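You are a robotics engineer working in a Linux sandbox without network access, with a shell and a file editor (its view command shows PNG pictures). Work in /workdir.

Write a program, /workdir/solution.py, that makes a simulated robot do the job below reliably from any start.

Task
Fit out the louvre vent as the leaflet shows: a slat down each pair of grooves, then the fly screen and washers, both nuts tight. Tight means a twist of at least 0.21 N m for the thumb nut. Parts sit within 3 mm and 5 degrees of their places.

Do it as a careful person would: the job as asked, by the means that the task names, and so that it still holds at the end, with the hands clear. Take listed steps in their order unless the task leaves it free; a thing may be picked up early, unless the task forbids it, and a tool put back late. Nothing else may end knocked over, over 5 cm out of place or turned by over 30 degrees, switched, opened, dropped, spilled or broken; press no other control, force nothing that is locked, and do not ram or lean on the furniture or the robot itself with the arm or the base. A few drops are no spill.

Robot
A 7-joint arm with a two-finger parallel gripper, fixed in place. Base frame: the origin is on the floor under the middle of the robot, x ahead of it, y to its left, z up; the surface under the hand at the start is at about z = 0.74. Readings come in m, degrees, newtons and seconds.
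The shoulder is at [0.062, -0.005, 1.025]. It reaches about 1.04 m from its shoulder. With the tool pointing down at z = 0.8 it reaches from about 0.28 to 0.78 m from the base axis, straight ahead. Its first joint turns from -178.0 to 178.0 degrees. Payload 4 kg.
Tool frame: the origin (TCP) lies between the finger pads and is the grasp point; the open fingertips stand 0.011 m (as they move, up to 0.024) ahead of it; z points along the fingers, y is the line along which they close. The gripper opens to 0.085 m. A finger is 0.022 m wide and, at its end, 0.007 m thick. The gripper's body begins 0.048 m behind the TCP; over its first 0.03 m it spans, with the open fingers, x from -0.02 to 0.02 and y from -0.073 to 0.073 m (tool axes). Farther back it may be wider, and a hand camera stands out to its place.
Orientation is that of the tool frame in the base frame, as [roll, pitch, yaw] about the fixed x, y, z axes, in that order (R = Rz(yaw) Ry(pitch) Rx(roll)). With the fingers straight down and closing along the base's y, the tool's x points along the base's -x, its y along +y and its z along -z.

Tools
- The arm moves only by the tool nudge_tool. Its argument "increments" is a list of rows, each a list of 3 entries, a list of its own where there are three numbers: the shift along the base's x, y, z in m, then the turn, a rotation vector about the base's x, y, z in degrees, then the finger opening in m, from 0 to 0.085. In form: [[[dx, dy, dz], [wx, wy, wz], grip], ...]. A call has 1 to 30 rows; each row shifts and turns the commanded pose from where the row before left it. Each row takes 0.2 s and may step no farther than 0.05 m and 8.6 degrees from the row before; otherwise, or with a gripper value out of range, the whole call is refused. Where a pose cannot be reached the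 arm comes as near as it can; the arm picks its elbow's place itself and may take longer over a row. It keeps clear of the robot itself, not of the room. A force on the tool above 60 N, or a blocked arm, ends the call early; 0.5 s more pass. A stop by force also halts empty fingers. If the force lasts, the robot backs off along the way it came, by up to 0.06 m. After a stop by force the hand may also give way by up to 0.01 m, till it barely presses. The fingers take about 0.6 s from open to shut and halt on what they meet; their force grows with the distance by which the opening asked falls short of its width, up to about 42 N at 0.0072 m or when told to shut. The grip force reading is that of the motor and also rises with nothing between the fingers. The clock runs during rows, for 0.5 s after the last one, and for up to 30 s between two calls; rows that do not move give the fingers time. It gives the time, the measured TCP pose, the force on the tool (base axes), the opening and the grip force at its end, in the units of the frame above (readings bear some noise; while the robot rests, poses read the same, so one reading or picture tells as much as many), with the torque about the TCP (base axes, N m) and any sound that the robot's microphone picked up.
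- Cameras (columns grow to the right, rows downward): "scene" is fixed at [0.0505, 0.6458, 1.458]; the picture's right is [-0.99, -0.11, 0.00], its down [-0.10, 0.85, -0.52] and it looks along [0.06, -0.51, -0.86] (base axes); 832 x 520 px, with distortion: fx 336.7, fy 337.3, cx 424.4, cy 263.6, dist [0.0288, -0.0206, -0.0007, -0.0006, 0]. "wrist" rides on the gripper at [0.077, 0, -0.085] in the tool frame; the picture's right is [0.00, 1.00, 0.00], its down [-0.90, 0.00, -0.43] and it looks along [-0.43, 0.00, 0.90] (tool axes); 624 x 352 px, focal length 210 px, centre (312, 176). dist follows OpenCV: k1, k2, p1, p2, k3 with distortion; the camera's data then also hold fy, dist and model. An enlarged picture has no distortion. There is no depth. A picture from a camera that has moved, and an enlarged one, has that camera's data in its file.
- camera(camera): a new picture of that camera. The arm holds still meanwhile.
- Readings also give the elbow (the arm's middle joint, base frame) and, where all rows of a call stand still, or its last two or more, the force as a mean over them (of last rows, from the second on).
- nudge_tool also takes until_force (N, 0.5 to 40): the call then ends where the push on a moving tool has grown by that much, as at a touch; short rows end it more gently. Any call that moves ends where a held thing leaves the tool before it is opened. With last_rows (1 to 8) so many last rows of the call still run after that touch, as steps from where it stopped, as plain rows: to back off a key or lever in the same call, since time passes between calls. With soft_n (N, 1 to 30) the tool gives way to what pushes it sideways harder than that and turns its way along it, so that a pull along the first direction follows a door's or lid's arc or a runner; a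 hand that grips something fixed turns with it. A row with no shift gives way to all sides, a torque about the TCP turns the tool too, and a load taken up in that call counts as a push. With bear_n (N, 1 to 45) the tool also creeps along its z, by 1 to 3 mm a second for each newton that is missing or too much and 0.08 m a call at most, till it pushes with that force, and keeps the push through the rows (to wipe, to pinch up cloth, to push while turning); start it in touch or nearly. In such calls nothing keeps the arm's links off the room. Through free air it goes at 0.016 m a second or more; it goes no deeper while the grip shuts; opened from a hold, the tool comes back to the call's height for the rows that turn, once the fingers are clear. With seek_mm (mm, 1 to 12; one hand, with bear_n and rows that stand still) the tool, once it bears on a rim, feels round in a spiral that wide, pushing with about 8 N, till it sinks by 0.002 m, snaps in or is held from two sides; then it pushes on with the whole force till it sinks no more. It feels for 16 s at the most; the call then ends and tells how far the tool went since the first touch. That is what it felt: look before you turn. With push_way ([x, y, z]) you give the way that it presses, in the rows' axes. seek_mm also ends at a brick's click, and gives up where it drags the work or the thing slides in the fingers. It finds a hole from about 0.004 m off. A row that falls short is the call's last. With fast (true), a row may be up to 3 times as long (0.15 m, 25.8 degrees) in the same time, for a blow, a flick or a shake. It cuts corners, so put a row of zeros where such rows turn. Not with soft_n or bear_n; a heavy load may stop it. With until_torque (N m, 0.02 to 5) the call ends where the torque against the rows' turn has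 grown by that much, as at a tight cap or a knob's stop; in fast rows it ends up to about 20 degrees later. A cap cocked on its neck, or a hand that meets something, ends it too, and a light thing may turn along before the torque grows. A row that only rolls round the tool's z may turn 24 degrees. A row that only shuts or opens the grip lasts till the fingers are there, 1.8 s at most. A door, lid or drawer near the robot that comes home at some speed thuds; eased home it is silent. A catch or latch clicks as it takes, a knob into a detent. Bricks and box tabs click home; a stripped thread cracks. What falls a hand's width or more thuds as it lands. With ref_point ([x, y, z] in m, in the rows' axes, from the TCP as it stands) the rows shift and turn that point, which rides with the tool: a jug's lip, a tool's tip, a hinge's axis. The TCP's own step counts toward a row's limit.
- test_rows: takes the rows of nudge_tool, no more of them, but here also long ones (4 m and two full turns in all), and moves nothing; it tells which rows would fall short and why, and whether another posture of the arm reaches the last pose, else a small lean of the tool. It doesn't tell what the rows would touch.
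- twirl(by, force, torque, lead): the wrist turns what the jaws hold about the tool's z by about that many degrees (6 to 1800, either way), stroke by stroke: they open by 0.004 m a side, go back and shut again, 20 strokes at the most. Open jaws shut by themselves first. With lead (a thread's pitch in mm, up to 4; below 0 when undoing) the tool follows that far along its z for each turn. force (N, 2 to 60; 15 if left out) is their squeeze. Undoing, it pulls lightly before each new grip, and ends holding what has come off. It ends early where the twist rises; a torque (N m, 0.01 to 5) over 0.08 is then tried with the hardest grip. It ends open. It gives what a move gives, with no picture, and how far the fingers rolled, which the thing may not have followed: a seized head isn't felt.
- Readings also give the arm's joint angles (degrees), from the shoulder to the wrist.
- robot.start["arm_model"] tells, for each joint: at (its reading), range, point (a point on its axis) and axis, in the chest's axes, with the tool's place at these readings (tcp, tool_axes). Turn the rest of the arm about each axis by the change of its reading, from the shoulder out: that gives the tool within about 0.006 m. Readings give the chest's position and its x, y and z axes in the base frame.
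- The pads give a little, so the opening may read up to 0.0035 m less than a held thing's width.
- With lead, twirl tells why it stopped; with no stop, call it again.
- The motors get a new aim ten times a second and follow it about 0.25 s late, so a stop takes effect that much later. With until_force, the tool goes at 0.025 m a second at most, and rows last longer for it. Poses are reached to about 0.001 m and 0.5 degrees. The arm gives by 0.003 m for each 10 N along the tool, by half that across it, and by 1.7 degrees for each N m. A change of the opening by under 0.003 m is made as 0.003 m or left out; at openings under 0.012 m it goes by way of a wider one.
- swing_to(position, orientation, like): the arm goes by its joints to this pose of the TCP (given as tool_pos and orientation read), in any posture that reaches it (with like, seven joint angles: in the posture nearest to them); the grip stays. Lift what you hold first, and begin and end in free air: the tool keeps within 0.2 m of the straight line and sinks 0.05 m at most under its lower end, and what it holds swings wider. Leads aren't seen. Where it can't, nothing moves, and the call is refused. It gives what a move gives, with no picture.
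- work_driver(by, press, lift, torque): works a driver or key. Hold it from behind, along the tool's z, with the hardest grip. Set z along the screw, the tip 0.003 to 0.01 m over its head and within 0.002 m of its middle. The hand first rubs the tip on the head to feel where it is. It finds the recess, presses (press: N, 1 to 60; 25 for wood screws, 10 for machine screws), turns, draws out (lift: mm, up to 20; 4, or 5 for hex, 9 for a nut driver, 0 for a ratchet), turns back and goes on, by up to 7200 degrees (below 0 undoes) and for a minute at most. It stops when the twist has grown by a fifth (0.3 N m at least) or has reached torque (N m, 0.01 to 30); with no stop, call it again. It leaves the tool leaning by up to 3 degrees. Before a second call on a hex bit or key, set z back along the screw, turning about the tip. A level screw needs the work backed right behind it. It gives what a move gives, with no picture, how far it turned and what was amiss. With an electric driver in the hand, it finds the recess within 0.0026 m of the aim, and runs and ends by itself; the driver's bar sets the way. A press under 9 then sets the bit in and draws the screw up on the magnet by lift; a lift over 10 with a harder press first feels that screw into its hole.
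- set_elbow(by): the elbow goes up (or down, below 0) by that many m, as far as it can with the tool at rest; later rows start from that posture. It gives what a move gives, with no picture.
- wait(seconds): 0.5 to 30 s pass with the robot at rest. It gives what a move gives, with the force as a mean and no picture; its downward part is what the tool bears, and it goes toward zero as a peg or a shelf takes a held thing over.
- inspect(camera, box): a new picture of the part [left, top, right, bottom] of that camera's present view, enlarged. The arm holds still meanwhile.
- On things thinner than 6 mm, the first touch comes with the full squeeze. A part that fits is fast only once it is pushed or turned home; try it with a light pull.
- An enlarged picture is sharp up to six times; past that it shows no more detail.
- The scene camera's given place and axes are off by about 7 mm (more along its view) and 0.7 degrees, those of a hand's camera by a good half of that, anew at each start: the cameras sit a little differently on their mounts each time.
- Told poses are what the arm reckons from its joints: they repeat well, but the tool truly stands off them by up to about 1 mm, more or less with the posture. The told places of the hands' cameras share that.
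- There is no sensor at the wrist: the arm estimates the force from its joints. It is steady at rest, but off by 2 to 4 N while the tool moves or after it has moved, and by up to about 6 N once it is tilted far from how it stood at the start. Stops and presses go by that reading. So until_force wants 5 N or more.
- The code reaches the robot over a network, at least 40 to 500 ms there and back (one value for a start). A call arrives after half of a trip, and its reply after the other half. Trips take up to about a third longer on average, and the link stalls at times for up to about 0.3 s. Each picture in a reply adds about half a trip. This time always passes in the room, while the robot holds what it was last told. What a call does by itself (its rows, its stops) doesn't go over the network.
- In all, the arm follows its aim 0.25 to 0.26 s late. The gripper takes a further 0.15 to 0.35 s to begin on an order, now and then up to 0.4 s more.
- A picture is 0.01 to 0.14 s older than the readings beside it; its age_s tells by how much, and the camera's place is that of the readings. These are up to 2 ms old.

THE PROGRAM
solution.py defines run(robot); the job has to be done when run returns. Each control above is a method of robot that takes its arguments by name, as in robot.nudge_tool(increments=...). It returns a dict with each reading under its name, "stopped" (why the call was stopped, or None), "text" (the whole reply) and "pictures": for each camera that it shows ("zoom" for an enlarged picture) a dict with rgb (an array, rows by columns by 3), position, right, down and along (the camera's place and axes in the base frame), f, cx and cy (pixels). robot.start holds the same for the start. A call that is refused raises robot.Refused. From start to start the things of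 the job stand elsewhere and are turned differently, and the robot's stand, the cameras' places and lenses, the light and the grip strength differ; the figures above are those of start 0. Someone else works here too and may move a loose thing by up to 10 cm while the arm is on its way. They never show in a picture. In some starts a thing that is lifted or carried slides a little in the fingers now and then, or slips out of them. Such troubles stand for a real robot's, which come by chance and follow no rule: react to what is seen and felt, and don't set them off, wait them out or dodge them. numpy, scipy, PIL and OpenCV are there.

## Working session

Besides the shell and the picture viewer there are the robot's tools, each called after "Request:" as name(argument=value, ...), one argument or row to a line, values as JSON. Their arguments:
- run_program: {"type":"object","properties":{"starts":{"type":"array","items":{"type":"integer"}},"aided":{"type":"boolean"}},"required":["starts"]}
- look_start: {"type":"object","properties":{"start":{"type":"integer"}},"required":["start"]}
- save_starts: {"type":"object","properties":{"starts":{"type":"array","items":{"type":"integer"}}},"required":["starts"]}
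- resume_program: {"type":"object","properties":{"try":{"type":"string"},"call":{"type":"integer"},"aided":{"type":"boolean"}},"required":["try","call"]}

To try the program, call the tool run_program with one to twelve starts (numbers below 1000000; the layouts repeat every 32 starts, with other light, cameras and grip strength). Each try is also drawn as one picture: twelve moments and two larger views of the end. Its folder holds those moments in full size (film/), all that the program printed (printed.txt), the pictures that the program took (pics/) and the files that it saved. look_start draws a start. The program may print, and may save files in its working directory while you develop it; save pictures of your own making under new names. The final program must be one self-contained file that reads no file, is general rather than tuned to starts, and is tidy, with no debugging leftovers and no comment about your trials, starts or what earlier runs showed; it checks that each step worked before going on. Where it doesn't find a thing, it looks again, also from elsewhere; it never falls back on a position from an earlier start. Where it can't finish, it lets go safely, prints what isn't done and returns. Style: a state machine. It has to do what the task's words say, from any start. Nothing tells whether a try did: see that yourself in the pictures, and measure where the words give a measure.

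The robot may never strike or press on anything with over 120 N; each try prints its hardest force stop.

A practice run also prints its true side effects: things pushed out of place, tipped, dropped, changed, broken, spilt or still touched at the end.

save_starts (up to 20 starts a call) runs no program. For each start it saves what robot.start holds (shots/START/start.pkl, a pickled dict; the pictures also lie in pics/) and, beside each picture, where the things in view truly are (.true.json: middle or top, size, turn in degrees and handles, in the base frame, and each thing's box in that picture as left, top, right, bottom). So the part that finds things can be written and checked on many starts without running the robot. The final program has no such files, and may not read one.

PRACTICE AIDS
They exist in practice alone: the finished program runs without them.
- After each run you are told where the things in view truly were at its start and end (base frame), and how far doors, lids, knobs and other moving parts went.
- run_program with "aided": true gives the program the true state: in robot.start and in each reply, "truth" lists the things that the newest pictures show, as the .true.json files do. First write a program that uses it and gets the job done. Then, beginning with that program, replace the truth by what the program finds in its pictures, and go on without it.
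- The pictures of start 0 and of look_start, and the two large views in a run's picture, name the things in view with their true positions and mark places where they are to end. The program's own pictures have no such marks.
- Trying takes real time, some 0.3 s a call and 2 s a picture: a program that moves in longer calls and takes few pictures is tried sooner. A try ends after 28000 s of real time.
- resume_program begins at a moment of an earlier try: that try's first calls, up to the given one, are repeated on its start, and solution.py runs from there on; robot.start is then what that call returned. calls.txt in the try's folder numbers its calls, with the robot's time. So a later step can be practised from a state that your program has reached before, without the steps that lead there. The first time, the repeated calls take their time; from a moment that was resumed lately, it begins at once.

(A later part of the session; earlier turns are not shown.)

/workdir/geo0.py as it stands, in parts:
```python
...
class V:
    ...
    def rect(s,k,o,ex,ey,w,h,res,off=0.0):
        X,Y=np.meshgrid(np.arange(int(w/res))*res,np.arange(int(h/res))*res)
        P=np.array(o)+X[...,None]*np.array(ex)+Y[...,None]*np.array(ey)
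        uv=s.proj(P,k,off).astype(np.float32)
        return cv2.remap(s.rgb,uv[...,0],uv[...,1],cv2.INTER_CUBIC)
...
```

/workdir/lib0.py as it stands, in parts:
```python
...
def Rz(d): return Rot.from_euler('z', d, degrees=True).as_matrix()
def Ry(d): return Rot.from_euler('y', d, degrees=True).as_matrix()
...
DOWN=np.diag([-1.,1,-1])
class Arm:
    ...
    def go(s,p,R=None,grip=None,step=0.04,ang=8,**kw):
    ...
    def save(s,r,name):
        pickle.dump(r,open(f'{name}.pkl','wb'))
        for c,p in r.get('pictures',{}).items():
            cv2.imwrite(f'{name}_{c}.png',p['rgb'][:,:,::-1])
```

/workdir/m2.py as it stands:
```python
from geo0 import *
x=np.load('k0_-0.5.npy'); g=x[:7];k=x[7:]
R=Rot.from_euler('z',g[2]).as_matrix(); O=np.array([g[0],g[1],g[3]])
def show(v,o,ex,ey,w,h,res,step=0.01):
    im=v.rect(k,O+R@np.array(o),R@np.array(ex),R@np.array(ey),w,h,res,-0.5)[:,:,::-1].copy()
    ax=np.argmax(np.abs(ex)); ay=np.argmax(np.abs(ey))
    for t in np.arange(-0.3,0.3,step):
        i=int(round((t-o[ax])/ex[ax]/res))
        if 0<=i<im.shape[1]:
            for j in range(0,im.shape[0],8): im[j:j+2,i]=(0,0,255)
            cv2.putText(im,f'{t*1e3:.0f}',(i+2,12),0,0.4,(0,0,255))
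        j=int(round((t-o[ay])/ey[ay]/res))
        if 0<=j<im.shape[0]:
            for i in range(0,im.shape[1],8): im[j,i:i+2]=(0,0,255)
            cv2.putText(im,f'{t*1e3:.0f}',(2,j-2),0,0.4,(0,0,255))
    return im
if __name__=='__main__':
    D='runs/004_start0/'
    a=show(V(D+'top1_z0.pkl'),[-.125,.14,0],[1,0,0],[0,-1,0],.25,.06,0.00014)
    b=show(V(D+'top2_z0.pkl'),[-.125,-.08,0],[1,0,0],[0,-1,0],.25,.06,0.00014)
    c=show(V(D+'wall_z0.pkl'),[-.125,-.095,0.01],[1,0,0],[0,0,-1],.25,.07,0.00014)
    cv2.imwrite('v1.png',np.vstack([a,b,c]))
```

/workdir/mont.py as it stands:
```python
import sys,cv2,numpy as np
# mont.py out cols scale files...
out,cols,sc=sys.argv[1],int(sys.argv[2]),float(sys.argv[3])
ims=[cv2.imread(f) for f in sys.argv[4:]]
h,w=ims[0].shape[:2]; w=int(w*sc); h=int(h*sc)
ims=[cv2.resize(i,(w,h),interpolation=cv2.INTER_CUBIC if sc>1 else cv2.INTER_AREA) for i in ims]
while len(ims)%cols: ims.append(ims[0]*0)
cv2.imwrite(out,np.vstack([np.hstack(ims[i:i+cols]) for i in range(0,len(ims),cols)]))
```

View /workdir/v1.png

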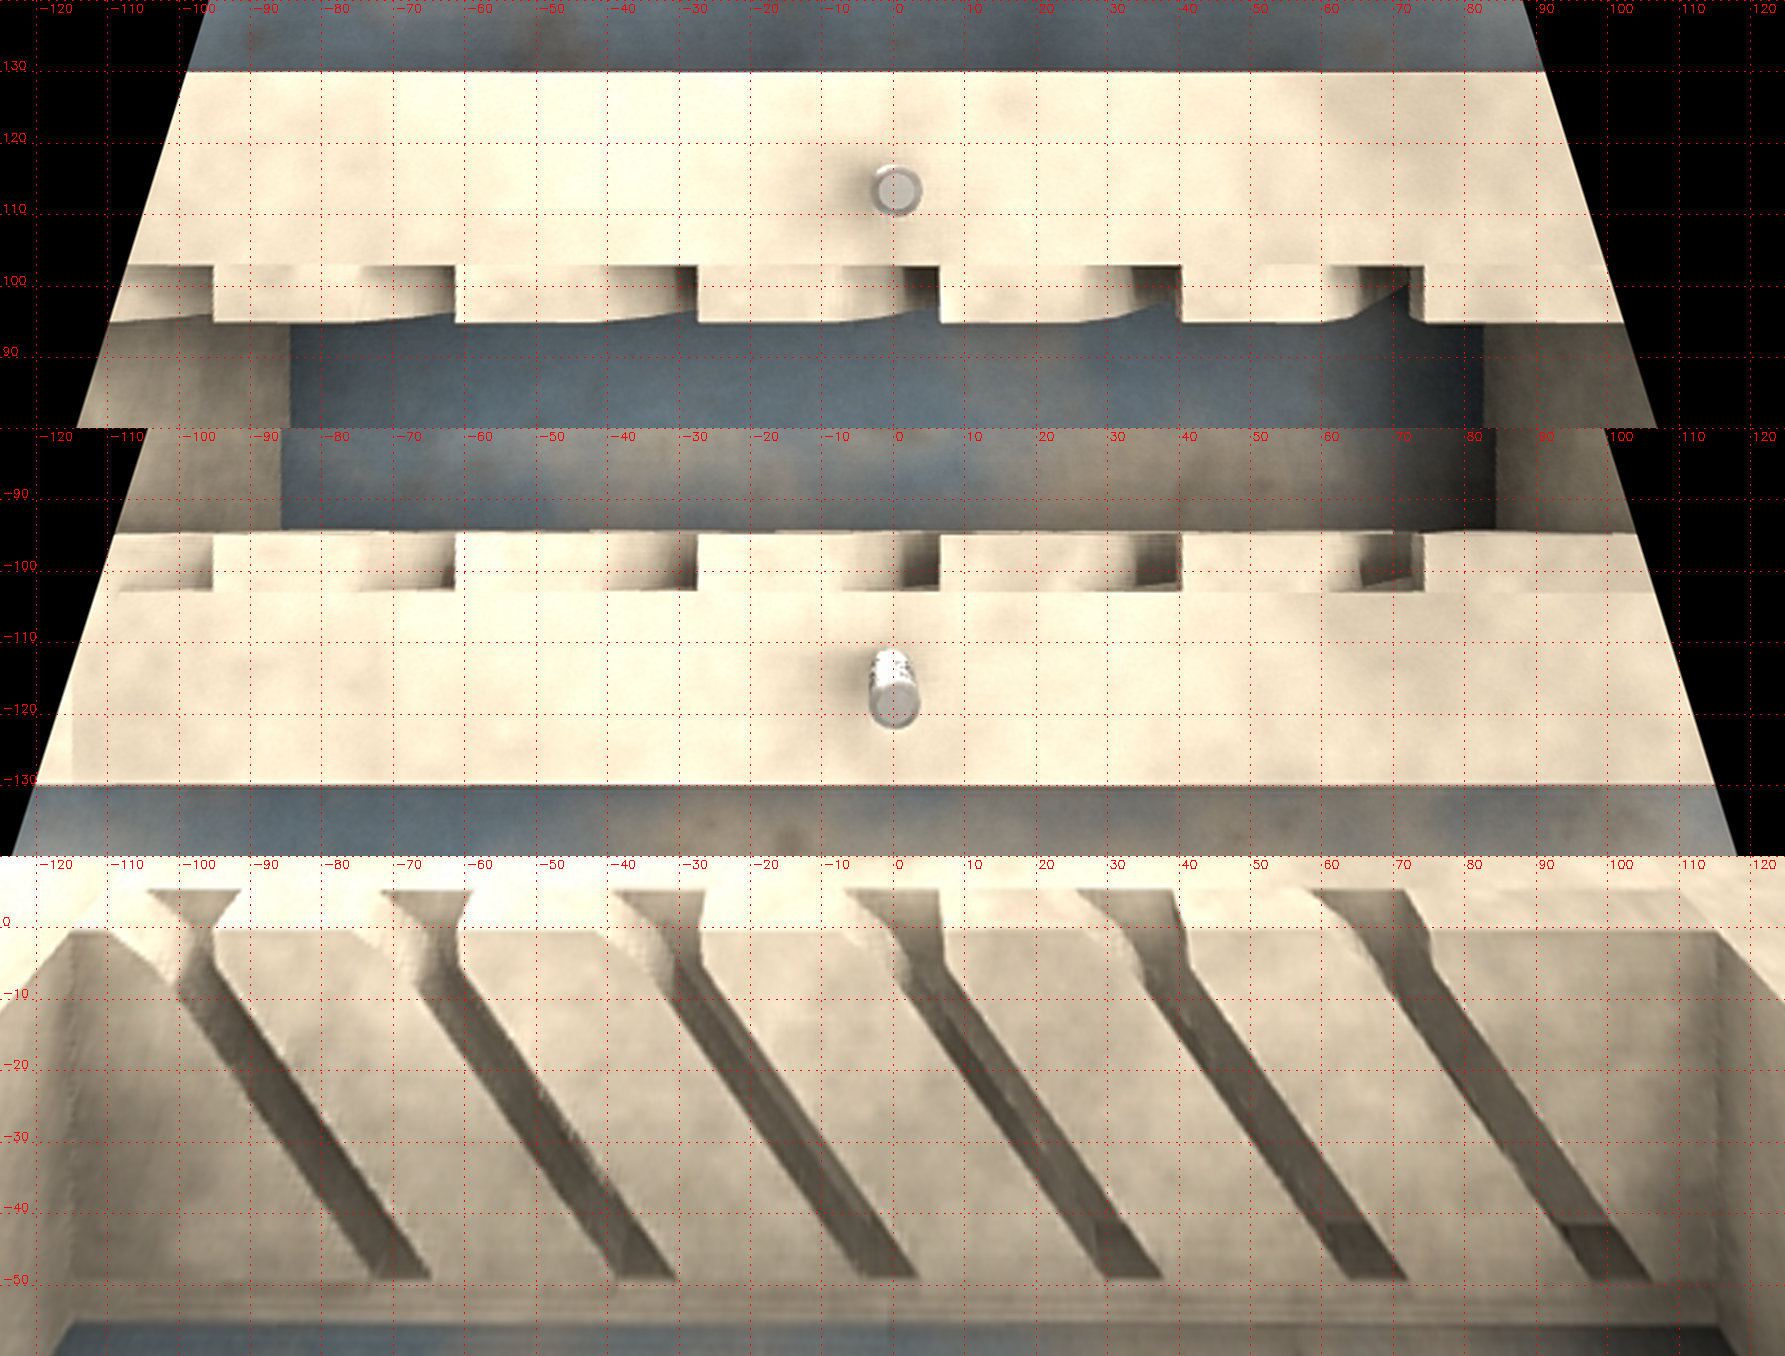

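```bash
cd /workdir; cat > m3.py <<'E'
from m2 import *
import m2
D='runs/004_start0/'
# groove edges
for nm in ['wall_z0','wall_z2']:
  v=V(D+nm+'.pkl')
  res=0.0001
  im=v.rect(k,O+R@np.array([-.125,-.095,0]),R@np.array([1,0,0]),R@np.array([0,0,-1]),.25,.06,res,-0.5).astype(float).mean(2)
  for z in (15,25,35,45):
    row=gaussian_filter(im[z*10-2:z*10+3].mean(0),2); d=np.gradient(row); out=[]
    for i in range(6):
        c=-103.6+34*i+z*np.tan(np.radians(35)); j=int((c+125)*10)
        l=j-70+d[j-70:j-15].argmin(); r=j+15+d[j+15:j+70].argmax()
        out.append((round((l+r)/20-125-34*i-z*np.tan(np.radians(35)),2),round((r-l)/10,1)))
    print(nm,z,[tuple(map(float,o)) for o in out])
m2.R=Rot.from_euler('z',-4,degrees=True).as_matrix(); m2.O=np.array([.443,-.16,.7467])
a=show(V('runs/003_start0/screenz.pkl'),[-.14,.14,0],[1,0,0],[0,-1,0],.28,.28,0.0003,0.02)
m2.R=np.eye(3); m2.O=np.array([.683,-.162,.7567])
b=show(V('runs/003_start0/nutsz.pkl'),[-.02,.02,0],[1,0,0],[0,-1,0],.04,.04,0.000086,0.005)
m2.O=np.array([.667,-.256,.7487])
c=show(V('runs/003_start0/nutsz.pkl'),[-.02,.02,0],[1,0,0],[0,-1,0],.04,.04,0.000086,0.005)
r=np.vstack([b,c]); r=cv2.resize(r,(r.shape[1],a.shape[0]))
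cv2.imwrite('v1.png',np.hstack([a,r]))
E
python3 m3.py
```

```text
wall_z0 15 [(-102.9, 8.2), (-102.7, 8.4), (-102.5, 8.4), (-102.5, 8.4), (-102.55, 8.5), (-102.5, 8.4)]
wall_z0 25 [(-102.81, 8.6), (-102.76, 8.3), (-102.66, 8.5), (-102.66, 8.3), (-102.51, 8.4), (-102.51, 8.6)]
wall_z0 35 [(-102.81, 8.2), (-103.36, 7.1), (-102.71, 8.6), (-102.61, 8.6), (-102.56, 8.5), (-102.46, 8.7)]
wall_z0 45 [(-102.76, 8.5), (-102.66, 8.3), (-102.56, 8.3), (-102.61, 8.4), (-102.61, 8.6), (-102.41, 8.4)]
wall_z2 15 [(-106.35, 8.5), (-102.65, 8.7), (-102.55, 8.5), (-102.5, 8.6), (-102.45, 8.5), (-104.75, 5.3)]
wall_z2 25 [(-103.66, 13.9), (-102.61, 8.6), (-102.51, 8.6), (-102.51, 8.6), (-102.46, 8.7), (-106.36, 8.5)]
wall_z2 35 [(-104.51, 12.2), (-103.41, 7.0), (-102.56, 8.7), (-102.46, 8.7), (-102.46, 8.7), (-106.36, 8.5)]
wall_z2 45 [(-102.76, 8.9), (-102.66, 8.5), (-102.56, 8.7), (-102.51, 8.6), (-102.51, 8.6), (-106.36, 8.5)]
```

View /workdir/v1.png

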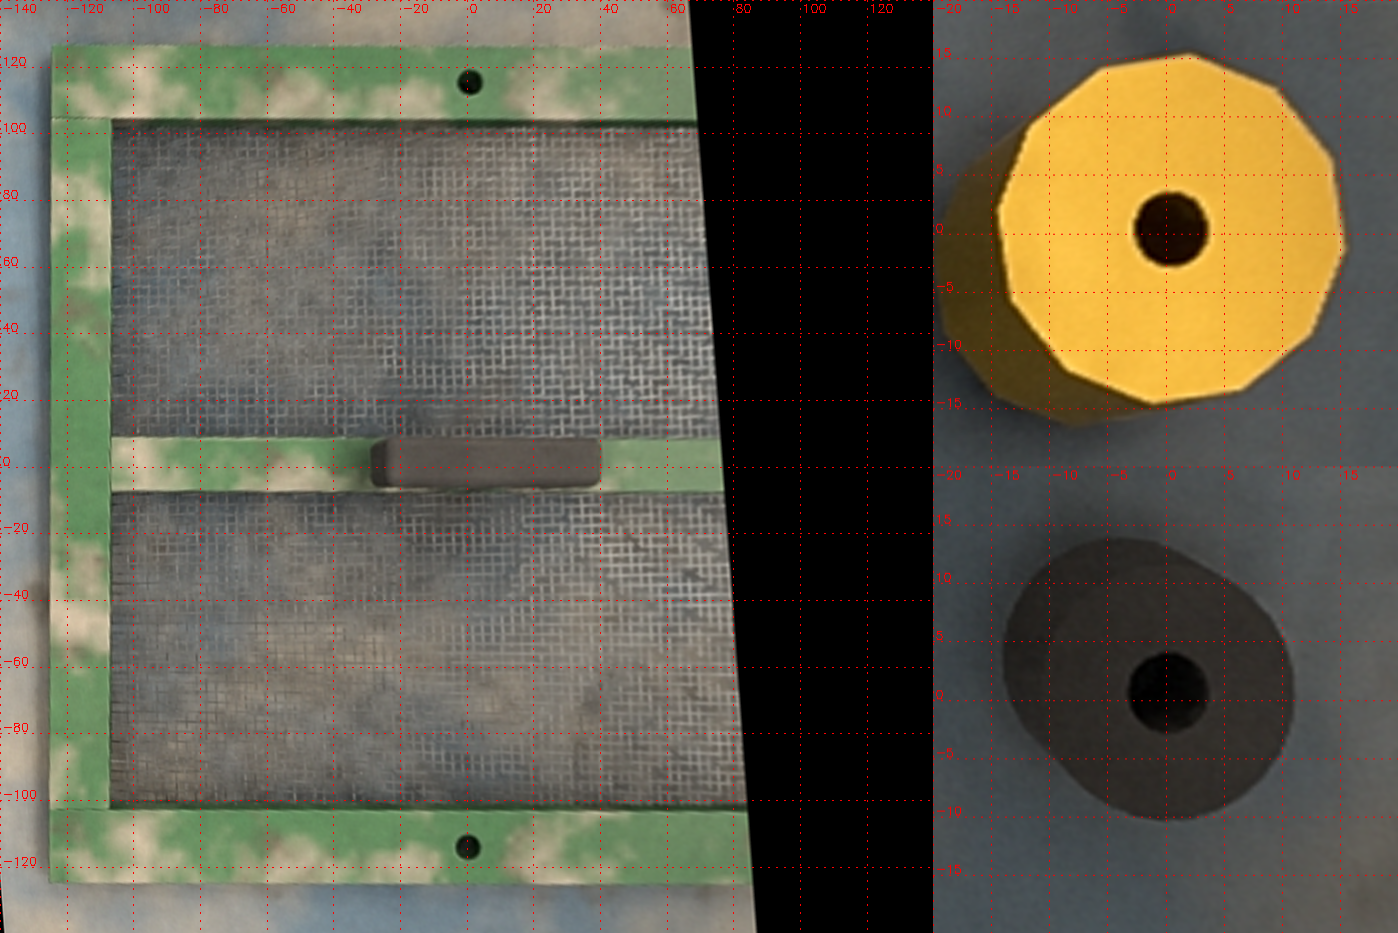

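```bash
cd /workdir; cat lib0.py > solution.py; cat >> solution.py <<'E'
def run(robot):
    a=Arm(robot)
    def shot(name,boxes=()):
        last=a.last
        r=robot.camera(camera='wrist'); r['pose']=last; a.save(r,name)
        for i,b in enumerate(boxes):
            r=robot.inspect(camera='wrist',box=b); r['pose']=last; a.save(r,f'{name}_z{i}')
        return r
    def rep(tag,p=None,R=None):
        r=a.last; e=''
        if p is not None: e=f"err {np.round((a.p-p)*1e3,1)} {np.round(Rot.from_matrix(a.R@R.T).as_rotvec(degrees=True),2)}"
        print(tag,r['time_s'],r['tool_pos'],e,'F',r['contact_force'],'gap',r['finger_gap'],r['grip_force'],r['joint angles'],r['stopped'])
    def slats(r):
        print([(t['centre'],t['yaw'],t['tilt']) for t in r['truth'] if t['name']=='louvre slat'])
    R=Rz(-90)@DOWN
    # table touch
    for g in (0.085,0.04,0.025,0.0):
        p=np.array([0.45,0.15,0.95]); 
        if g==0.085: a.go(p,R); rep('over',p,R)
        p=np.array([0.45,0.14,0.775]); a.go(p,R,grip=g); rep('low',p,R)
        if g==0.085:
            for i in range(4): a.go(p,R); rep('corr',p,R)
            for i in range(2): a.last=robot.nudge_tool(increments=[[[0,0,0],[0,0,0],g]]); rep('zero',p,R)
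            for i in range(4): a.last=robot.nudge_tool(increments=[[[0.0003,0,0],[0,0,0],g]]); rep('x+.3',p,R)
            for i in range(3): a.last=robot.nudge_tool(increments=[[[0,0,0],[0,0,0.2],g]]); rep('rz+.2',p,R)
        a.go([0.45,0.14,0.745],R,step=0.002,until_force=5); rep('touch'); print(a.last['text'].split('\n')[-4:])
        a.last=robot.wait(seconds=0.5); rep('wait')
        a.go(p,R)
    a.go([0.45,0.15,0.9],R,grip=0.03)
    R=Rz(-93)@DOWN
    p=np.array([0.449,0.426,0.9]); a.go(p,R); rep('rack',p,R)
    shot('r0')
    p=np.array([0.449,0.426,0.808]); a.go(p,R); rep('rack',p,R); a.go(p,R); rep('rack',p,R)
    shot('r1')
    a.go(p,R,grip=0); rep('grip',p,R)
    shot('r2')
    p=np.array([0.449,0.426,0.9]); a.go(p,R); rep('lift',p,R)
    shot('r3',[[208,0,416,120],[208,120,416,240]])
    R=Rz(0.12)@Ry(-35)@Rz(-90)@DOWN
    d=R[:,2]; M=np.array([0.44892-0.1025+3*0.034,0.1503,0.7957])
    p=M-d*(0.060+0.01)+[0,0,0.04]; a.go(p,R); rep('pre',p,R)
    p=M-d*(0.060+0.01); a.go(p,R); rep('pre',p,R);a.go(p,R); rep('pre',p,R)
    slats(shot('i0',[[208,0,416,120]]))
    p=M-d*(0.060-0.035); a.go(p,R,step=0.004,until_force=8); rep('in',p,R)
    slats(shot('i1',[[208,0,416,120]]))
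    a.go(a.p,R,grip=0.014); rep('open',p,R)
    slats(shot('i2',[[208,0,416,120]]))
    p=M-d*(0.1); a.go(p,R); rep('out',p,R)
    slats(shot('i3'))
E
```

```text
(no output)
```

Request:
run_program(
  starts=[0],
  aided=true,
)

```text
start 0: the program ran to its end; ended at 80 s after 55 calls; force stops 0; side effects: none; picture: runs/005_start0/film.png
truly, at the start (base frame, m): louvre slat middle [0.312, 0.433, 0.775], turned -93.0 degrees; louvre slat middle [0.358, 0.43, 0.775], turned -93.0 degrees; louvre slat middle [0.404, 0.428, 0.775], turned -93.0 degrees; louvre slat middle [0.45, 0.426, 0.775], turned -93.0 degrees; louvre slat middle [0.496, 0.423, 0.775], turned -93.0 degrees; louvre slat middle [0.542, 0.421, 0.775], turned -93.0 degrees; fly screen middle [0.444, -0.16, 0.755], turned -94.0 degrees; rubber washer middle [0.668, -0.256, 0.744], turned 113.0 degrees; rubber washer middle [0.636, 0.091, 0.744], turned 62.0 degrees; thumb nut middle [0.684, -0.162, 0.748], turned -6.0 degrees; thumb nut middle [0.663, -0.037, 0.748], turned -91.0 degrees; louvre frame middle [0.45, 0.15, 0.782], turned -90.0 degrees; slat rack middle [0.427, 0.427, 0.753], turned -93.0 degrees; leaflet middle [0.78, 0.228, 0.873], turned -86.0 degrees
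truly, at the end (base frame, m): louvre slat middle [0.312, 0.432, 0.775], turned -93.0 degrees; louvre slat middle [0.358, 0.43, 0.775], turned -93.0 degrees; louvre slat middle [0.404, 0.428, 0.775], turned -93.0 degrees; louvre slat middle [0.467, 0.15, 0.77], turned -90.0 degrees; louvre slat middle [0.496, 0.423, 0.775], turned -93.0 degrees; louvre slat middle [0.542, 0.421, 0.775], turned -93.0 degrees; fly screen middle [0.444, -0.16, 0.755], turned -94.0 degrees; rubber washer middle [0.668, -0.256, 0.744], turned 113.0 degrees; thumb nut middle [0.684, -0.162, 0.748], turned -6.0 degrees; thumb nut middle [0.663, -0.037, 0.748], turned -91.0 degrees; louvre frame middle [0.45, 0.15, 0.782], turned -90.0 degrees; slat rack middle [0.427, 0.427, 0.753], turned -93.0 degrees; leaflet middle [0.78, 0.228, 0.873], turned -86.0 degrees
1, 1.1] gap 0.0299 0.0 [47.6, 43.4, 0.5, 69.2, -0.4, 67.9, 39.9] None
rack 52.5 [0.4483, 0.4272, 0.8078] err [-0.7  1.2 -0.2] [ 0.19 -0.11 -0.4 ] F [-1.0, 1.2, 0.6] gap 0.0299 0.1 [48.3, 49.4, 1.5, 75.9, -1.5, 54.5, 40.1] None
rack 53.6 [0.4496, 0.4255, 0.8075] err [ 0.6 -0.5 -0.5] [ 0.19 -0.11  0.1 ] F [-1.4, 0.0, 0.5] gap 0.0299 0.0 [48.1, 49.3, 1.4, 76.0, -1.3, 54.5, 40.6] None
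grip 56.3 [0.449, 0.4264, 0.8088] err [0.  0.4 0.8] [-0.2  -0.09  0.1 ] F [-1.1, 1.5, 3.5] gap 0.0061 40.5 [48.4, 49.4, 1.5, 75.5, -1.2, 55.2, 40.3] None
lift 58.2 [0.4479, 0.4252, 0.8989] err [-1.1 -0.8 -1.1] [ 0.1  -0.01 -0.  ] F [-1.0, 0.0, -0.2] gap 0.0061 41.5 [47.9, 42.9, 0.9, 70.4, -0.7, 66.6, 40.0] None
pre 62.5 [0.4083, 0.1505, 0.8924] err [ 0.   0.3 -0.6] [-0.    0.4   0.18] F [1.0, 0.1, 0.6] gap 0.0061 40.7 [93.6, 23.6, 69.2, 143.6, 54.3, -5.5, 2.7] None
pre 68.9 [0.4093, 0.1497, 0.8539] err [ 1.  -0.5  0.9] [ 0.   -0.2  -0.22] F [-0.2, 0.5, -1.1] gap 0.0061 41.2 [29.6, 23.4, -14.7, 144.9, -62.6, -32.3, 114.1] None
pre 69.9 [0.4077, 0.1508, 0.8528] err [-0.6  0.6 -0.2] [ 0.   -0.2  -0.22] F [1.7, 0.1, -0.5] gap 0.0061 40.8 [28.0, 23.9, -17.1, 145.0, -63.3, -33.5, 114.3] None
[([0.312, 0.432, 0.775], -93.0, 0), ([0.358, 0.43, 0.775], -93.0, 0), ([0.404, 0.428, 0.775], -93.0, 0), ([0.427, 0.15, 0.825], -90.0, 35), ([0.496, 0.423, 0.775], -93.0, 0), ([0.542, 0.421, 0.775], -93.0, 0)]
in 74.2 [0.4342, 0.1504, 0.8154] err [ 0.1  0.1 -0.8] [0.1  0.   0.08] F [-0.1, -1.4, 1.0] gap 0.0061 40.2 [23.8, 33.4, -17.5, 143.2, -51.3, -38.5, 106.6] None
[([0.312, 0.432, 0.775], -93.0, 0), ([0.358, 0.43, 0.775], -93.0, 0), ([0.404, 0.428, 0.775], -93.0, 0), ([0.454, 0.15, 0.788], -90.0, 35), ([0.496, 0.423, 0.775], -93.0, 0), ([0.542, 0.421, 0.775], -93.0, 0)]
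open 76.7 [0.4342, 0.1504, 0.8155] err [ 0.1  0.1 -0.7] [0.1  0.   0.08] F [-1.0, -1.4, 1.1] gap 0.014 0.1 [23.8, 33.4, -17.5, 143.2, -51.4, -38.4, 106.7] None
[([0.312, 0.432, 0.775], -93.0, 0), ([0.358, 0.43, 0.775], -93.0, 0), ([0.404, 0.428, 0.775], -93.0, 0), ([0.467, 0.15, 0.77], -90.0, 36), ([0.496, 0.423, 0.775], -93.0, 0), ([0.542, 0.421, 0.775], -93.0, 0)]
out 79.1 [0.3911, 0.1507, 0.8776] err [ 0.   0.5 -0. ] [-0.4   0.2   0.18] F [1.1, -0.2, 0.1] gap 0.014 0.0 [27.5, 17.4, -20.3, 144.9, -76.6, -31.0, 126.5] None
[([0.312, 0.432, 0.775], -93.0, 0), ([0.358, 0.43, 0.775], -93.0, 0), ([0.404, 0.428, 0.775], -93.0, 0), ([0.467, 0.15, 0.77], -90.0, 36), ([0.496, 0.423, 0.775], -93.0, 0), ([0.542, 0.421, 0.775], -93.0, 0)]
```

```bash
cd /workdir/runs/005_start0; head -32 printed.txt | cut -c1-220; python3 ../../mont.py ../../v1.png 3 1.0 r1_wrist.png r3_wrist.png r3_z0_zoom.png i0_wrist.png i0_z0_zoom.png i1_wrist.png i2_wrist.png i3_wrist.png film/09*
```

```text
over 3.1 [0.45, 0.1485, 0.9501] err [ 0.  -1.5  0.1] [ 0.   0.2 -0.1] F [0.9, 1.0, 1.6] gap 0.0853 0.0 [22.9, 20.4, 3.0, 100.1, -1.3, 59.7, 70.6] None
low 5.1 [0.45, 0.1408, 0.7749] err [ 0.   0.8 -0.1] [-0.1 -0.1  0. ] F [-0.1, 0.3, 1.6] gap 0.0853 0.1 [21.6, 37.8, 2.7, 112.5, -3.2, 29.7, 73.3] None
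corr 6.1 [0.45, 0.1395, 0.7752] err [ 0.  -0.5  0.2] [-0.  -0.1 -0. ] F [0.5, -0.4, 0.1] gap 0.0853 0.0 [21.4, 37.7, 2.7, 112.6, -3.1, 29.7, 73.4] None
corr 7.2 [0.4501, 0.141, 0.7752] err [0.1 1.  0.2] [ 0.  -0.2 -0. ] F [-0.6, -0.1, 0.5] gap 0.0853 0.0 [21.6, 37.7, 2.7, 112.5, -3.1, 29.7, 73.2] None
corr 8.4 [0.4504, 0.1394, 0.7751] err [ 0.4 -0.6  0.1] [-0.1  0.3 -0. ] F [-0.5, 0.0, 0.5] gap 0.0853 0.1 [21.2, 37.9, 2.5, 112.0, -3.1, 30.5, 73.6] None
corr 9.5 [0.4496, 0.1403, 0.7749] err [-0.4  0.3 -0.1] [-0.1 -0.1  0. ] F [0.0, 1.9, 1.6] gap 0.0853 0.1 [21.5, 37.7, 2.6, 112.6, -3.1, 29.7, 73.3] None
zero 10.6 [0.4496, 0.1403, 0.7749] err [-0.4  0.3 -0.1] [-0.  -0.1 -0. ] F [0.2, 1.5, 1.4] gap 0.0853 0.0 [21.5, 37.7, 2.6, 112.6, -3.1, 29.6, 73.3] None
zero 11.6 [0.4496, 0.1402, 0.7748] err [-0.4  0.2 -0.2] [-0.  -0.1 -0. ] F [0.2, 1.5, 1.4] gap 0.0853 0.0 [21.5, 37.7, 2.6, 112.6, -3.1, 29.6, 73.3] None
x+.3 12.7 [0.4496, 0.1403, 0.7749] err [-0.4  0.3 -0.1] [-0.  -0.1 -0. ] F [0.3, 1.5, 1.4] gap 0.0853 0.0 [21.5, 37.7, 2.6, 112.6, -3.1, 29.6, 73.3] None
x+.3 13.7 [0.4506, 0.1404, 0.7751] err [0.6 0.4 0.1] [-0.  -0.1 -0. ] F [0.7, 0.9, -0.5] gap 0.0853 0.1 [21.5, 37.8, 2.6, 112.4, -3.1, 29.8, 73.3] None
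x+.3 14.7 [0.4504, 0.1404, 0.7749] err [ 0.4  0.4 -0.1] [-0.  -0.1 -0. ] F [0.8, 1.0, -0.4] gap 0.0853 0.0 [21.5, 37.8, 2.6, 112.4, -3.1, 29.7, 73.3] None
x+.3 15.7 [0.4505, 0.1404, 0.775] err [0.5 0.4 0. ] [-0.  -0.1 -0. ] F [0.8, 1.0, -0.4] gap 0.0853 0.1 [21.5, 37.8, 2.6, 112.4, -3.1, 29.7, 73.3] None
rz+.2 16.7 [0.4504, 0.1404, 0.775] err [0.4 0.4 0. ] [-0.  -0.1 -0. ] F [0.7, 1.0, -0.5] gap 0.0853 0.0 [21.5, 37.8, 2.6, 112.4, -3.1, 29.7, 73.3] None
rz+.2 17.8 [0.4504, 0.1404, 0.775] err [0.4 0.4 0. ] [ 0.  -0.1  0.6] F [-0.3, -0.2, -0.7] gap 0.0853 0.1 [21.4, 37.8, 2.5, 112.4, -2.9, 29.7, 73.7] None
rz+.2 18.8 [0.4504, 0.1404, 0.775] err [0.4 0.4 0. ] [ 0.  -0.1  0.5] F [-0.4, -0.2, -0.6] gap 0.0853 0.0 [21.4, 37.8, 2.5, 112.4, -2.9, 29.7, 73.6] None
STOP stopped in row 14: the force on the tool changed by as much as was asked; the commanded pose now lies on the row's line, as far along as the tool got
touch 22.6 [0.4512, 0.1403, 0.751]  F [0.3, 0.4, 2.3] gap 0.0853 0.4 [21.0, 41.0, 2.0, 112.7, -2.9, 26.3, 73.6] stopped in row 14: the force on the tool changed by as much as was asked; the commanded pose now lies on the
["joints allow a turn about the tool's z of: [310.0, -170.0]", 'chest position: [0.0002, 0.0, 1.0249]', 'chest axes: [[1.0, 0.0, 0.0], [0.0, 1.0, 0.0], [0.0, 0.0, 1.0]]', "stopped in row 14: the force on the tool changed
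wait 24.0 [0.4511, 0.1403, 0.7511]  F [-0.1, 0.2, 2.0] gap 0.0853 0.1 [21.0, 40.9, 2.0, 112.8, -2.9, 26.2, 73.6] None
low 26.6 [0.451, 0.1396, 0.7755] err [ 1.  -0.4  0.5] [-0.3  0.3  0.2] F [0.7, 0.3, 0.9] gap 0.0403 0.1 [21.2, 37.9, 2.3, 111.9, -2.4, 30.6, 72.8] None
STOP stopped in row 10: the force on the tool changed by as much as was asked; the commanded pose now lies on the row's line, as far along as the tool got
touch 29.4 [0.4502, 0.1391, 0.7623]  F [0.3, 0.6, 0.5] gap 0.0403 0.5 [20.9, 39.4, 2.0, 112.6, -2.4, 28.1, 72.8] stopped in row 10: the force on the tool changed by as much as was asked; the commanded pose now lies on th
["joints allow a turn about the tool's z of: [310.0, -170.0]", 'chest position: [0.0002, 0.0, 1.0249]', 'chest axes: [[1.0, 0.0, 0.0], [0.0, 1.0, 0.0], [0.0, 0.0, 1.0]]', "stopped in row 10: the force on the tool changed
wait 30.7 [0.4503, 0.1391, 0.7623]  F [0.1, 0.5, 0.4] gap 0.0403 0.1 [21.0, 39.4, 2.0, 112.6, -2.4, 28.2, 72.8] None
low 33.4 [0.4499, 0.1396, 0.7756] err [-0.1 -0.4  0.6] [ 0.2 -0.1 -0. ] F [1.3, 0.1, 0.7] gap 0.0256 0.0 [20.6, 37.6, 1.7, 112.6, -2.4, 29.7, 72.8] None
STOP stopped in row 9: the force on the tool changed by as much as was asked; the commanded pose now lies on the row's line, as far along as the tool got
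touch 36.0 [0.4491, 0.1392, 0.764]  F [-0.6, -0.9, 0.7] gap 0.0256 0.6 [20.5, 39.1, 1.5, 113.0, -2.3, 27.9, 72.7] stopped in row 9: the force on the tool changed by as much as was asked; the commanded pose now lies on th
["joints allow a turn about the tool's z of: [310.0, -170.0]", 'chest position: [0.0002, 0.0, 1.0249]', 'chest axes: [[1.0, 0.0, 0.0], [0.0, 1.0, 0.0], [0.0, 0.0, 1.0]]', "stopped in row 9: the force on the tool changed 
wait 37.4 [0.4492, 0.1393, 0.764]  F [-0.5, -0.6, 0.3] gap 0.0256 0.6 [20.5, 39.1, 1.5, 113.0, -2.3, 27.8, 72.7] None
low 39.9 [0.4503, 0.1409, 0.7747] err [ 0.3  0.9 -0.3] [-0.4  0.4 -0. ] F [0.6, -1.1, -0.5] gap 0.0 33.7 [21.2, 38.0, 1.9, 111.8, -1.9, 30.6, 71.9] None
STOP stopped in row 7: the force on the tool changed by as much as was asked; the commanded pose now lies on the row's line, as far along as the tool got
touch 42.3 [0.4506, 0.1403, 0.7641]  F [1.0, 0.5, 1.0] gap 0.0 33.3 [21.1, 39.2, 1.8, 112.5, -1.8, 28.2, 71.8] stopped in row 7: the force on the tool changed by as much as was asked; the commanded pose now lies on the r
```

View /workdir/v1.png

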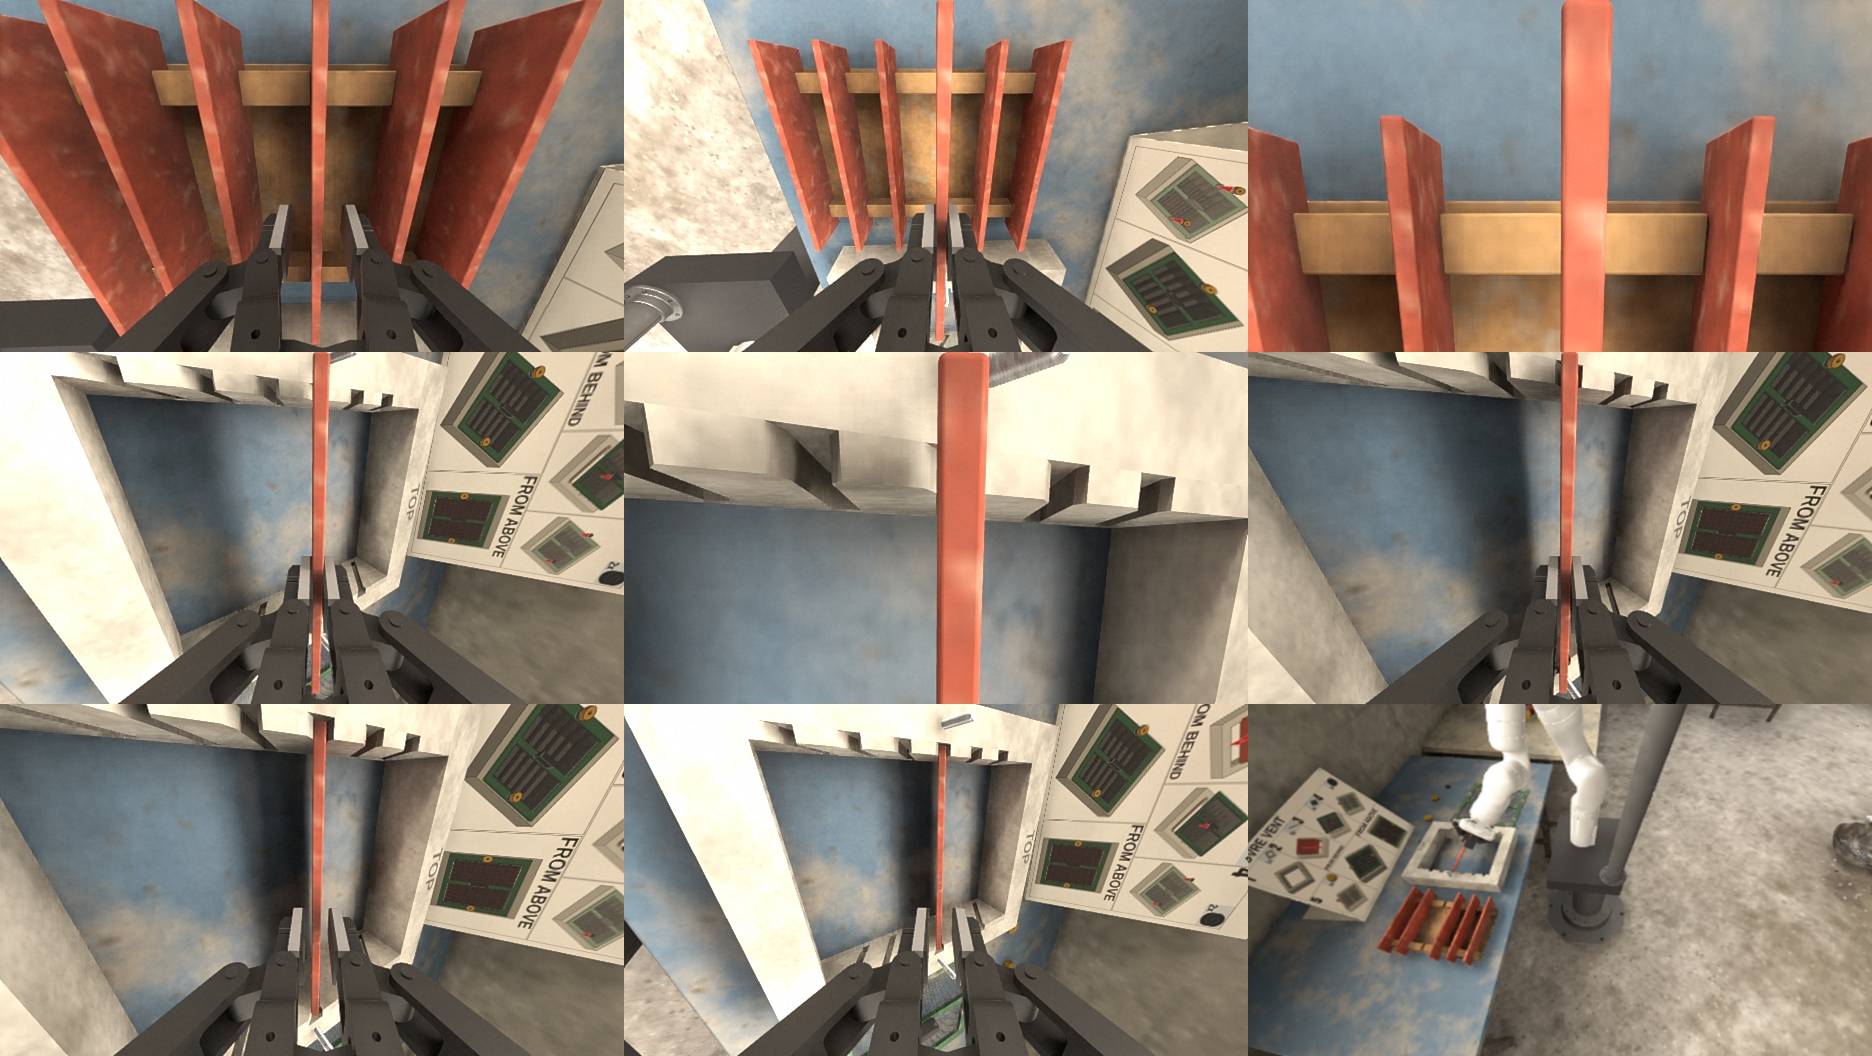

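```bash
cd /workdir; cat > kin0.py <<'E'
import numpy as np, pickle, json
from scipy.spatial.transform import Rotation as Rot
am=pickle.load(open('shots/0/start.pkl','rb'))['arm_model']
AT=np.radians(am['at']); PT=np.array(am['point'])+[0,0,1.0249]; AX=np.array(am['axis']); AX/=np.linalg.norm(AX,axis=1)[:,None]
def fk(q):
    R=np.eye(3);t=np.zeros(3);ps=[];ax=[]
    for i in range(7):
        ps.append(R@PT[i]+t);ax.append(R@AX[i])
        Ri=Rot.from_rotvec(AX[i]*(q[i]-AT[i])).as_matrix()
        t=R@(PT[i]-Ri@PT[i])+t;R=R@Ri
    return R@(np.array(am['tcp'])+[0,0,1.0249])+t,R@np.array(am['tool_axes']).T,np.array(ps),np.array(ax)
if __name__=='__main__':
    p,R,ps,ax=fk(np.zeros(7)); np.set_printoptions(precision=4,suppress=True)
    print(p,R,ps,ax,sep='\n')
    for s in (1,7,29): 
        m=pickle.load(open(f'shots/{s}/start.pkl','rb'))['arm_model']; print(m['at'],m['point'][:2],m['range'],fk(np.radians(m['at']))[0],m['tcp'])
    for s in range(32):
        T=json.load(open(f'shots/{s}/pics/000_scene.true.json'))['things']+json.load(open(f'shots/{s}/pics/000_wrist.true.json'))['things']
        T=list({(t['name'],tuple(t['centre'])):t for t in T}.values())
        F=[t for t in T if t['name']=='louvre frame']
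        if not F: print(s,'no frame'); continue
        F=F[0]; Rf=Rot.from_euler('z',F['yaw']+90,degrees=True).as_matrix()
        o=''
        for t in T:
            if t['name'] in('rubber washer','thumb nut','leaflet'):
                q=(np.array(t['centre'])-F['centre'])@Rf; o+=f" {t['name'][0]}({q[0]*1e3:.0f},{q[1]*1e3:.0f}|{np.hypot(t['centre'][0]-.06,t['centre'][1])*1e3:.0f})"
        print(s,F['centre'][:2],o,'slatR',[round(f([np.hypot(t['centre'][0]-.06,t['centre'][1]) for t in T if t['name']=='louvre slat']),2).item() for f in (min,max)])
E
python3 kin0.py
```

```text
[0.06   0.0012 2.0696]
[[-1.      0.0001  0.    ]
 [-0.0001 -1.     -0.0001]
 [ 0.     -0.0001  1.    ]]
[[ 0.06    0.      0.8965]
 [ 0.06   -0.0054  1.0249]
 [ 0.06   -0.0117  1.2353]
 [ 0.06   -0.0054  1.4457]
 [ 0.06    0.0009  1.6541]
 [ 0.06    0.0011  1.7601]
 [ 0.06    0.0012  1.9276]]
[[ 0.      0.      1.    ]
 [-0.0001  1.      0.    ]
 [ 0.0001  0.     -1.    ]
 [-0.0001  1.      0.0001]
 [-0.      0.0001 -1.    ]
 [-0.0001  1.      0.0001]
 [-0.      0.0001 -1.    ]]
[-24.35, 23.77, 23.09, 73.6, -9.12, 84.43, -133.4] [[0.06, 0.0, -0.1284], [0.0578, -0.0049, 0.0]] [[-175.0, 175.0], [-126.0, 126.0], [-175.0, 175.0], [2.0, 145.0], [-175.0, 175.0], [-117.0, 117.0], [-175.0, 175.0]] [ 0.4339 -0.2988  1.0679] [0.4339, -0.2988, 0.043]
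[39.41, 12.74, -5.56, 82.0, 1.22, 85.33, 135.08] [[0.06, 0.0, -0.1284], [0.0634, -0.0042, 0.0]] [[-175.0, 175.0], [-126.0, 126.0], [-175.0, 175.0], [2.0, 145.0], [-175.0, 175.0], [-117.0, 117.0], [-175.0, 175.0]] [0.3516 0.2804 1.1004] [0.3516, 0.2804, 0.0755]
[73.24, 5.75, -0.37, 89.49, 0.05, 84.75, 106.43] [[0.06, 0.0, -0.1284], [0.0651, -0.0016, 0.0]] [[-175.0, 175.0], [-126.0, 126.0], [-175.0, 175.0], [2.0, 145.0], [-175.0, 175.0], [-117.0, 117.0], [-175.0, 175.0]] [0.1592 0.341  1.1054] [0.1593, 0.3411, 0.0805]
0 [0.45, 0.15]  r(218,-406|660) r(186,-59|583) t(234,-312|645) t(213,-187|604) l(330,78|755) slatR [0.5, 0.64]
1 no frame
2 [0.5, 0.15]  r(221,-413|711) r(197,-313|658) t(253,-333|717) t(153,-491|684) slatR [0.54, 0.74]
3 [0.45, 0.15]  r(307,-237|702) r(154,-242|552) t(266,-381|695) t(158,-395|600) slatR [0.57, 0.69]
4 [0.5, 0.05]  r(211,84|665) r(255,-281|732) t(42,-468|638) t(249,-341|748) slatR [0.48, 0.66]
5 [0.55, 0.15]  r(154,-233|649) r(143,-178|634) t(202,-41|701) t(148,-290|653) slatR [0.58, 0.73]
6 [0.4, 0.0]  r(209,-225|593) r(263,-241|649) t(265,-407|729) t(208,-174|575) slatR [0.4, 0.56]
7 [0.45, 0.0]  r(186,-304|651) r(274,-394|772) t(177,-165|591) t(175,-234|612) slatR [0.39, 0.61]
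8 [0.45, 0.2]  r(147,-319|550) r(192,40|630) t(309,-308|707) t(187,-182|577) l(372,-4|787) slatR [0.54, 0.73]
9 [0.55, 0.1]  r(197,-33|690) r(159,-375|705) t(203,-142|694) t(68,-452|660) slatR [0.55, 0.76]
10 [0.353, -0.283]  r(4,-211|459) r(168,-160|596) t(1,-161|437) t(239,-373|743) slatR [0.43, 0.66]
11 [0.45, 0.15]  r(103,-312|519) r(153,-310|566) t(147,-414|598) t(186,-194|578) slatR [0.5, 0.65]
12 [0.45, 0.2]  r(182,-125|577) r(53,-478|523) t(252,-274|646) t(192,-16|610) slatR [0.54, 0.7]
13 [0.45, 0.15]  r(184,47|607) r(154,-318|569) t(178,-438|637) t(166,-250|565) l(350,-54|746) slatR [0.5, 0.7]
14 no frame
15 [0.5, 0.2]  r(150,-426|632) r(182,71|678) t(187,-79|639) t(171,-312|621) slatR [0.63, 0.77]
16 [0.5, 0.1]  r(173,-167|617) r(169,-267|631) t(117,-407|636) t(213,-325|691) slatR [0.53, 0.73]
17 [0.45, 0.15]  r(184,-277|588) r(186,98|627) t(124,-171|514) t(178,-437|636) l(340,33|753) slatR [0.5, 0.71]
18 [0.45, 0.05]  r(250,-219|662) r(198,-107|591) t(134,-164|536) t(197,-199|606) slatR [0.39, 0.56]
19 [0.45, 0.1]  r(196,42|603) r(183,-310|610) t(281,-286|696) t(313,-393|762) l(328,66|737) slatR [0.53, 0.64]
20 [0.55, 0.15]  r(22,-167|512) r(170,-244|667) t(212,-469|771) t(119,-241|616) slatR [0.58, 0.74]
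21 [0.5, 0.1]  r(260,-365|748) r(235,-472|771) t(159,-301|632) t(122,-182|568) slatR [0.5, 0.65]
22 [0.5, 0.15]  r(183,27|648) r(113,-207|556) t(138,-366|617) t(118,-494|656) slatR [0.58, 0.69]
23 [0.45, 0.1]  r(136,-372|592) r(195,23|598) t(199,-371|648) t(263,-352|700) slatR [0.5, 0.6]
24 [0.45, 0.15]  r(-43,-197|350) r(275,-188|666) t(115,-199|507) t(196,-201|588) slatR [0.48, 0.68]
25 [0.45, 0.2]  r(363,-342|766) r(196,-239|587) t(289,-211|679) t(261,-338|665) slatR [0.54, 0.73]
26 [0.55, 0.1]  r(197,-105|687) r(217,-24|711) t(180,-404|736) t(158,-205|656) slatR [0.54, 0.77]
27 [0.4, 0.15]  r(178,-50|528) r(150,-269|504) t(172,-197|514) t(204,-313|568) l(352,2|708) slatR [0.5, 0.62]
28 [0.45, 0.2]  r(113,-159|505) r(209,-174|600) t(191,-334|596) t(132,-249|524) slatR [0.58, 0.73]
29 no frame
30 no frame
31 [0.4, 0.2]  r(192,-6|566) r(135,-325|491) t(164,-180|504) t(190,-263|534) slatR [0.55, 0.67]
```

```bash
cd /workdir; cat > kin1.py <<'E'
import numpy as np
from scipy.spatial.transform import Rotation as Rot
S=np.array([.06,0,1.0249]);L1,L2,L3=.4208,.3144,.3095
def Rz(d): return Rot.from_euler('z', d, degrees=True).as_matrix()
def Ry(d): return Rot.from_euler('y', d, degrees=True).as_matrix()
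def Rx(d): return Rot.from_euler('x', d, degrees=True).as_matrix()
DOWN=np.diag([-1.,1,-1])
def ik(p,R):
    W=p-L3*R[:,2]; d=W-S; D=np.linalg.norm(d); n=d/D
    c=(D*D-L1*L1-L2*L2)/(2*L1*L2)
    if abs(c)>1: return None,None
    q4=np.arccos(c); a=(D*D+L1*L1-L2*L2)/(2*D); h=np.sqrt(L1*L1-a*a)
    up=np.array([0,0,1.])-n*n[2]; up/=np.linalg.norm(up); side=np.cross(up,n)
    ph=np.radians(np.arange(-90,91,5.))
    E=a*n+h*(np.cos(ph)[:,None]*up+np.sin(ph)[:,None]*side)
    z3=E/L1; z4=(d-E)/L2; y=np.cross(z3,z4); y/=np.linalg.norm(y,axis=1)[:,None]
    out=[]
    R3=np.stack([np.cross(y,z3),y,z3],2); R4=np.stack([np.cross(y,z4),y,z4],2)
    def zyz(M,s):
        return np.stack([np.arctan2(s*M[:,1,2],s*M[:,0,2]),s*np.arccos(np.clip(M[:,2,2],-1,1)),np.arctan2(s*M[:,2,1],-s*M[:,2,0])],1)
    Wr=np.transpose(R4,(0,2,1))@R@np.diag([-1,-1,1.])
    for s1 in (1,-1):
      for s2 in (1,-1):
        A=zyz(R3,s1)*[1,1,-1];B=zyz(Wr,s2)*[-1,1,-1]
        out.append(np.degrees(np.c_[A,np.full(len(ph),q4),B]))
    return np.vstack(out),np.tile(E+S,(4,1))
def margin(q):
    return np.min(np.c_[175-abs(q[:,[0,2,4,6]]),126-abs(q[:,1]),(145-q[:,3])*2,q[:,3]-10,117-abs(q[:,5]),abs(q[:,5])],1)
if __name__=='__main__':
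    q,E=ik(np.array([0.4342, 0.1504, 0.8154]),Ry(-35)@Rz(-90)@DOWN); print(q[np.abs(q-[23.8, 33.4, -17.5, 143.2, -51.3, -38.5, 106.6]).sum(1).argmin()])
    for F in [(.4,0),(.4,.05),(.4,.15),(.4,.2),(.45,0),(.45,.1),(.45,.2),(.5,.05),(.5,.2),(.55,.1),(.55,.2)]:
      for g in (0,5):
        o=''
        for side in (1,-1):
          o+=f' | wrist {side}: '
          for b in (0,20,30,40,50,60):
            R=Ry(-35)@Rx(-side*b)@Rz(side*90)@DOWN
            d=Ry(-35)@[0,0,-1]; M=np.array([F[0]-.1025+g*.034,F[1],.795])
            ms=[]
            for s in (.025,.075):
                q,E=ik(M-d*s,R); ms.append(margin(q))
            m=np.min(ms,0); j=m.argmax(); o+=f'{m[j]:4.0f}'
            if b==50: qq=q[j]
          o+=str(np.round(qq).astype(int)) if side==1 else ''
        print(F,g,o)
    print((Ry(-35)@Rx(-50)@Rz(90)@DOWN).round(2))
E
python3 kin1.py
```

```text
[ 23.70592892  33.04980964 -18.26954661 143.49249722 -52.54379196
 -38.76425242 107.17696969]Traceback (most recent call last):
  File "/workdir/kin1.py", line 41, in <module>
    q,E=ik(M-d*s,R); ms.append(margin(q))
                               ~~~~~~^^^
  File "/workdir/kin1.py", line 28, in margin
    return np.min(np.c_[175-abs(q[:,[0,2,4,6]]),126-abs(q[:,1]),(145-q[:,3])*2,q[:,3]-10,117-abs(q[:,5]),abs(q[:,5])],1)
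                                ~^^^^^^^^^^^^^
TypeError: 'NoneType' object is not subscriptable
```

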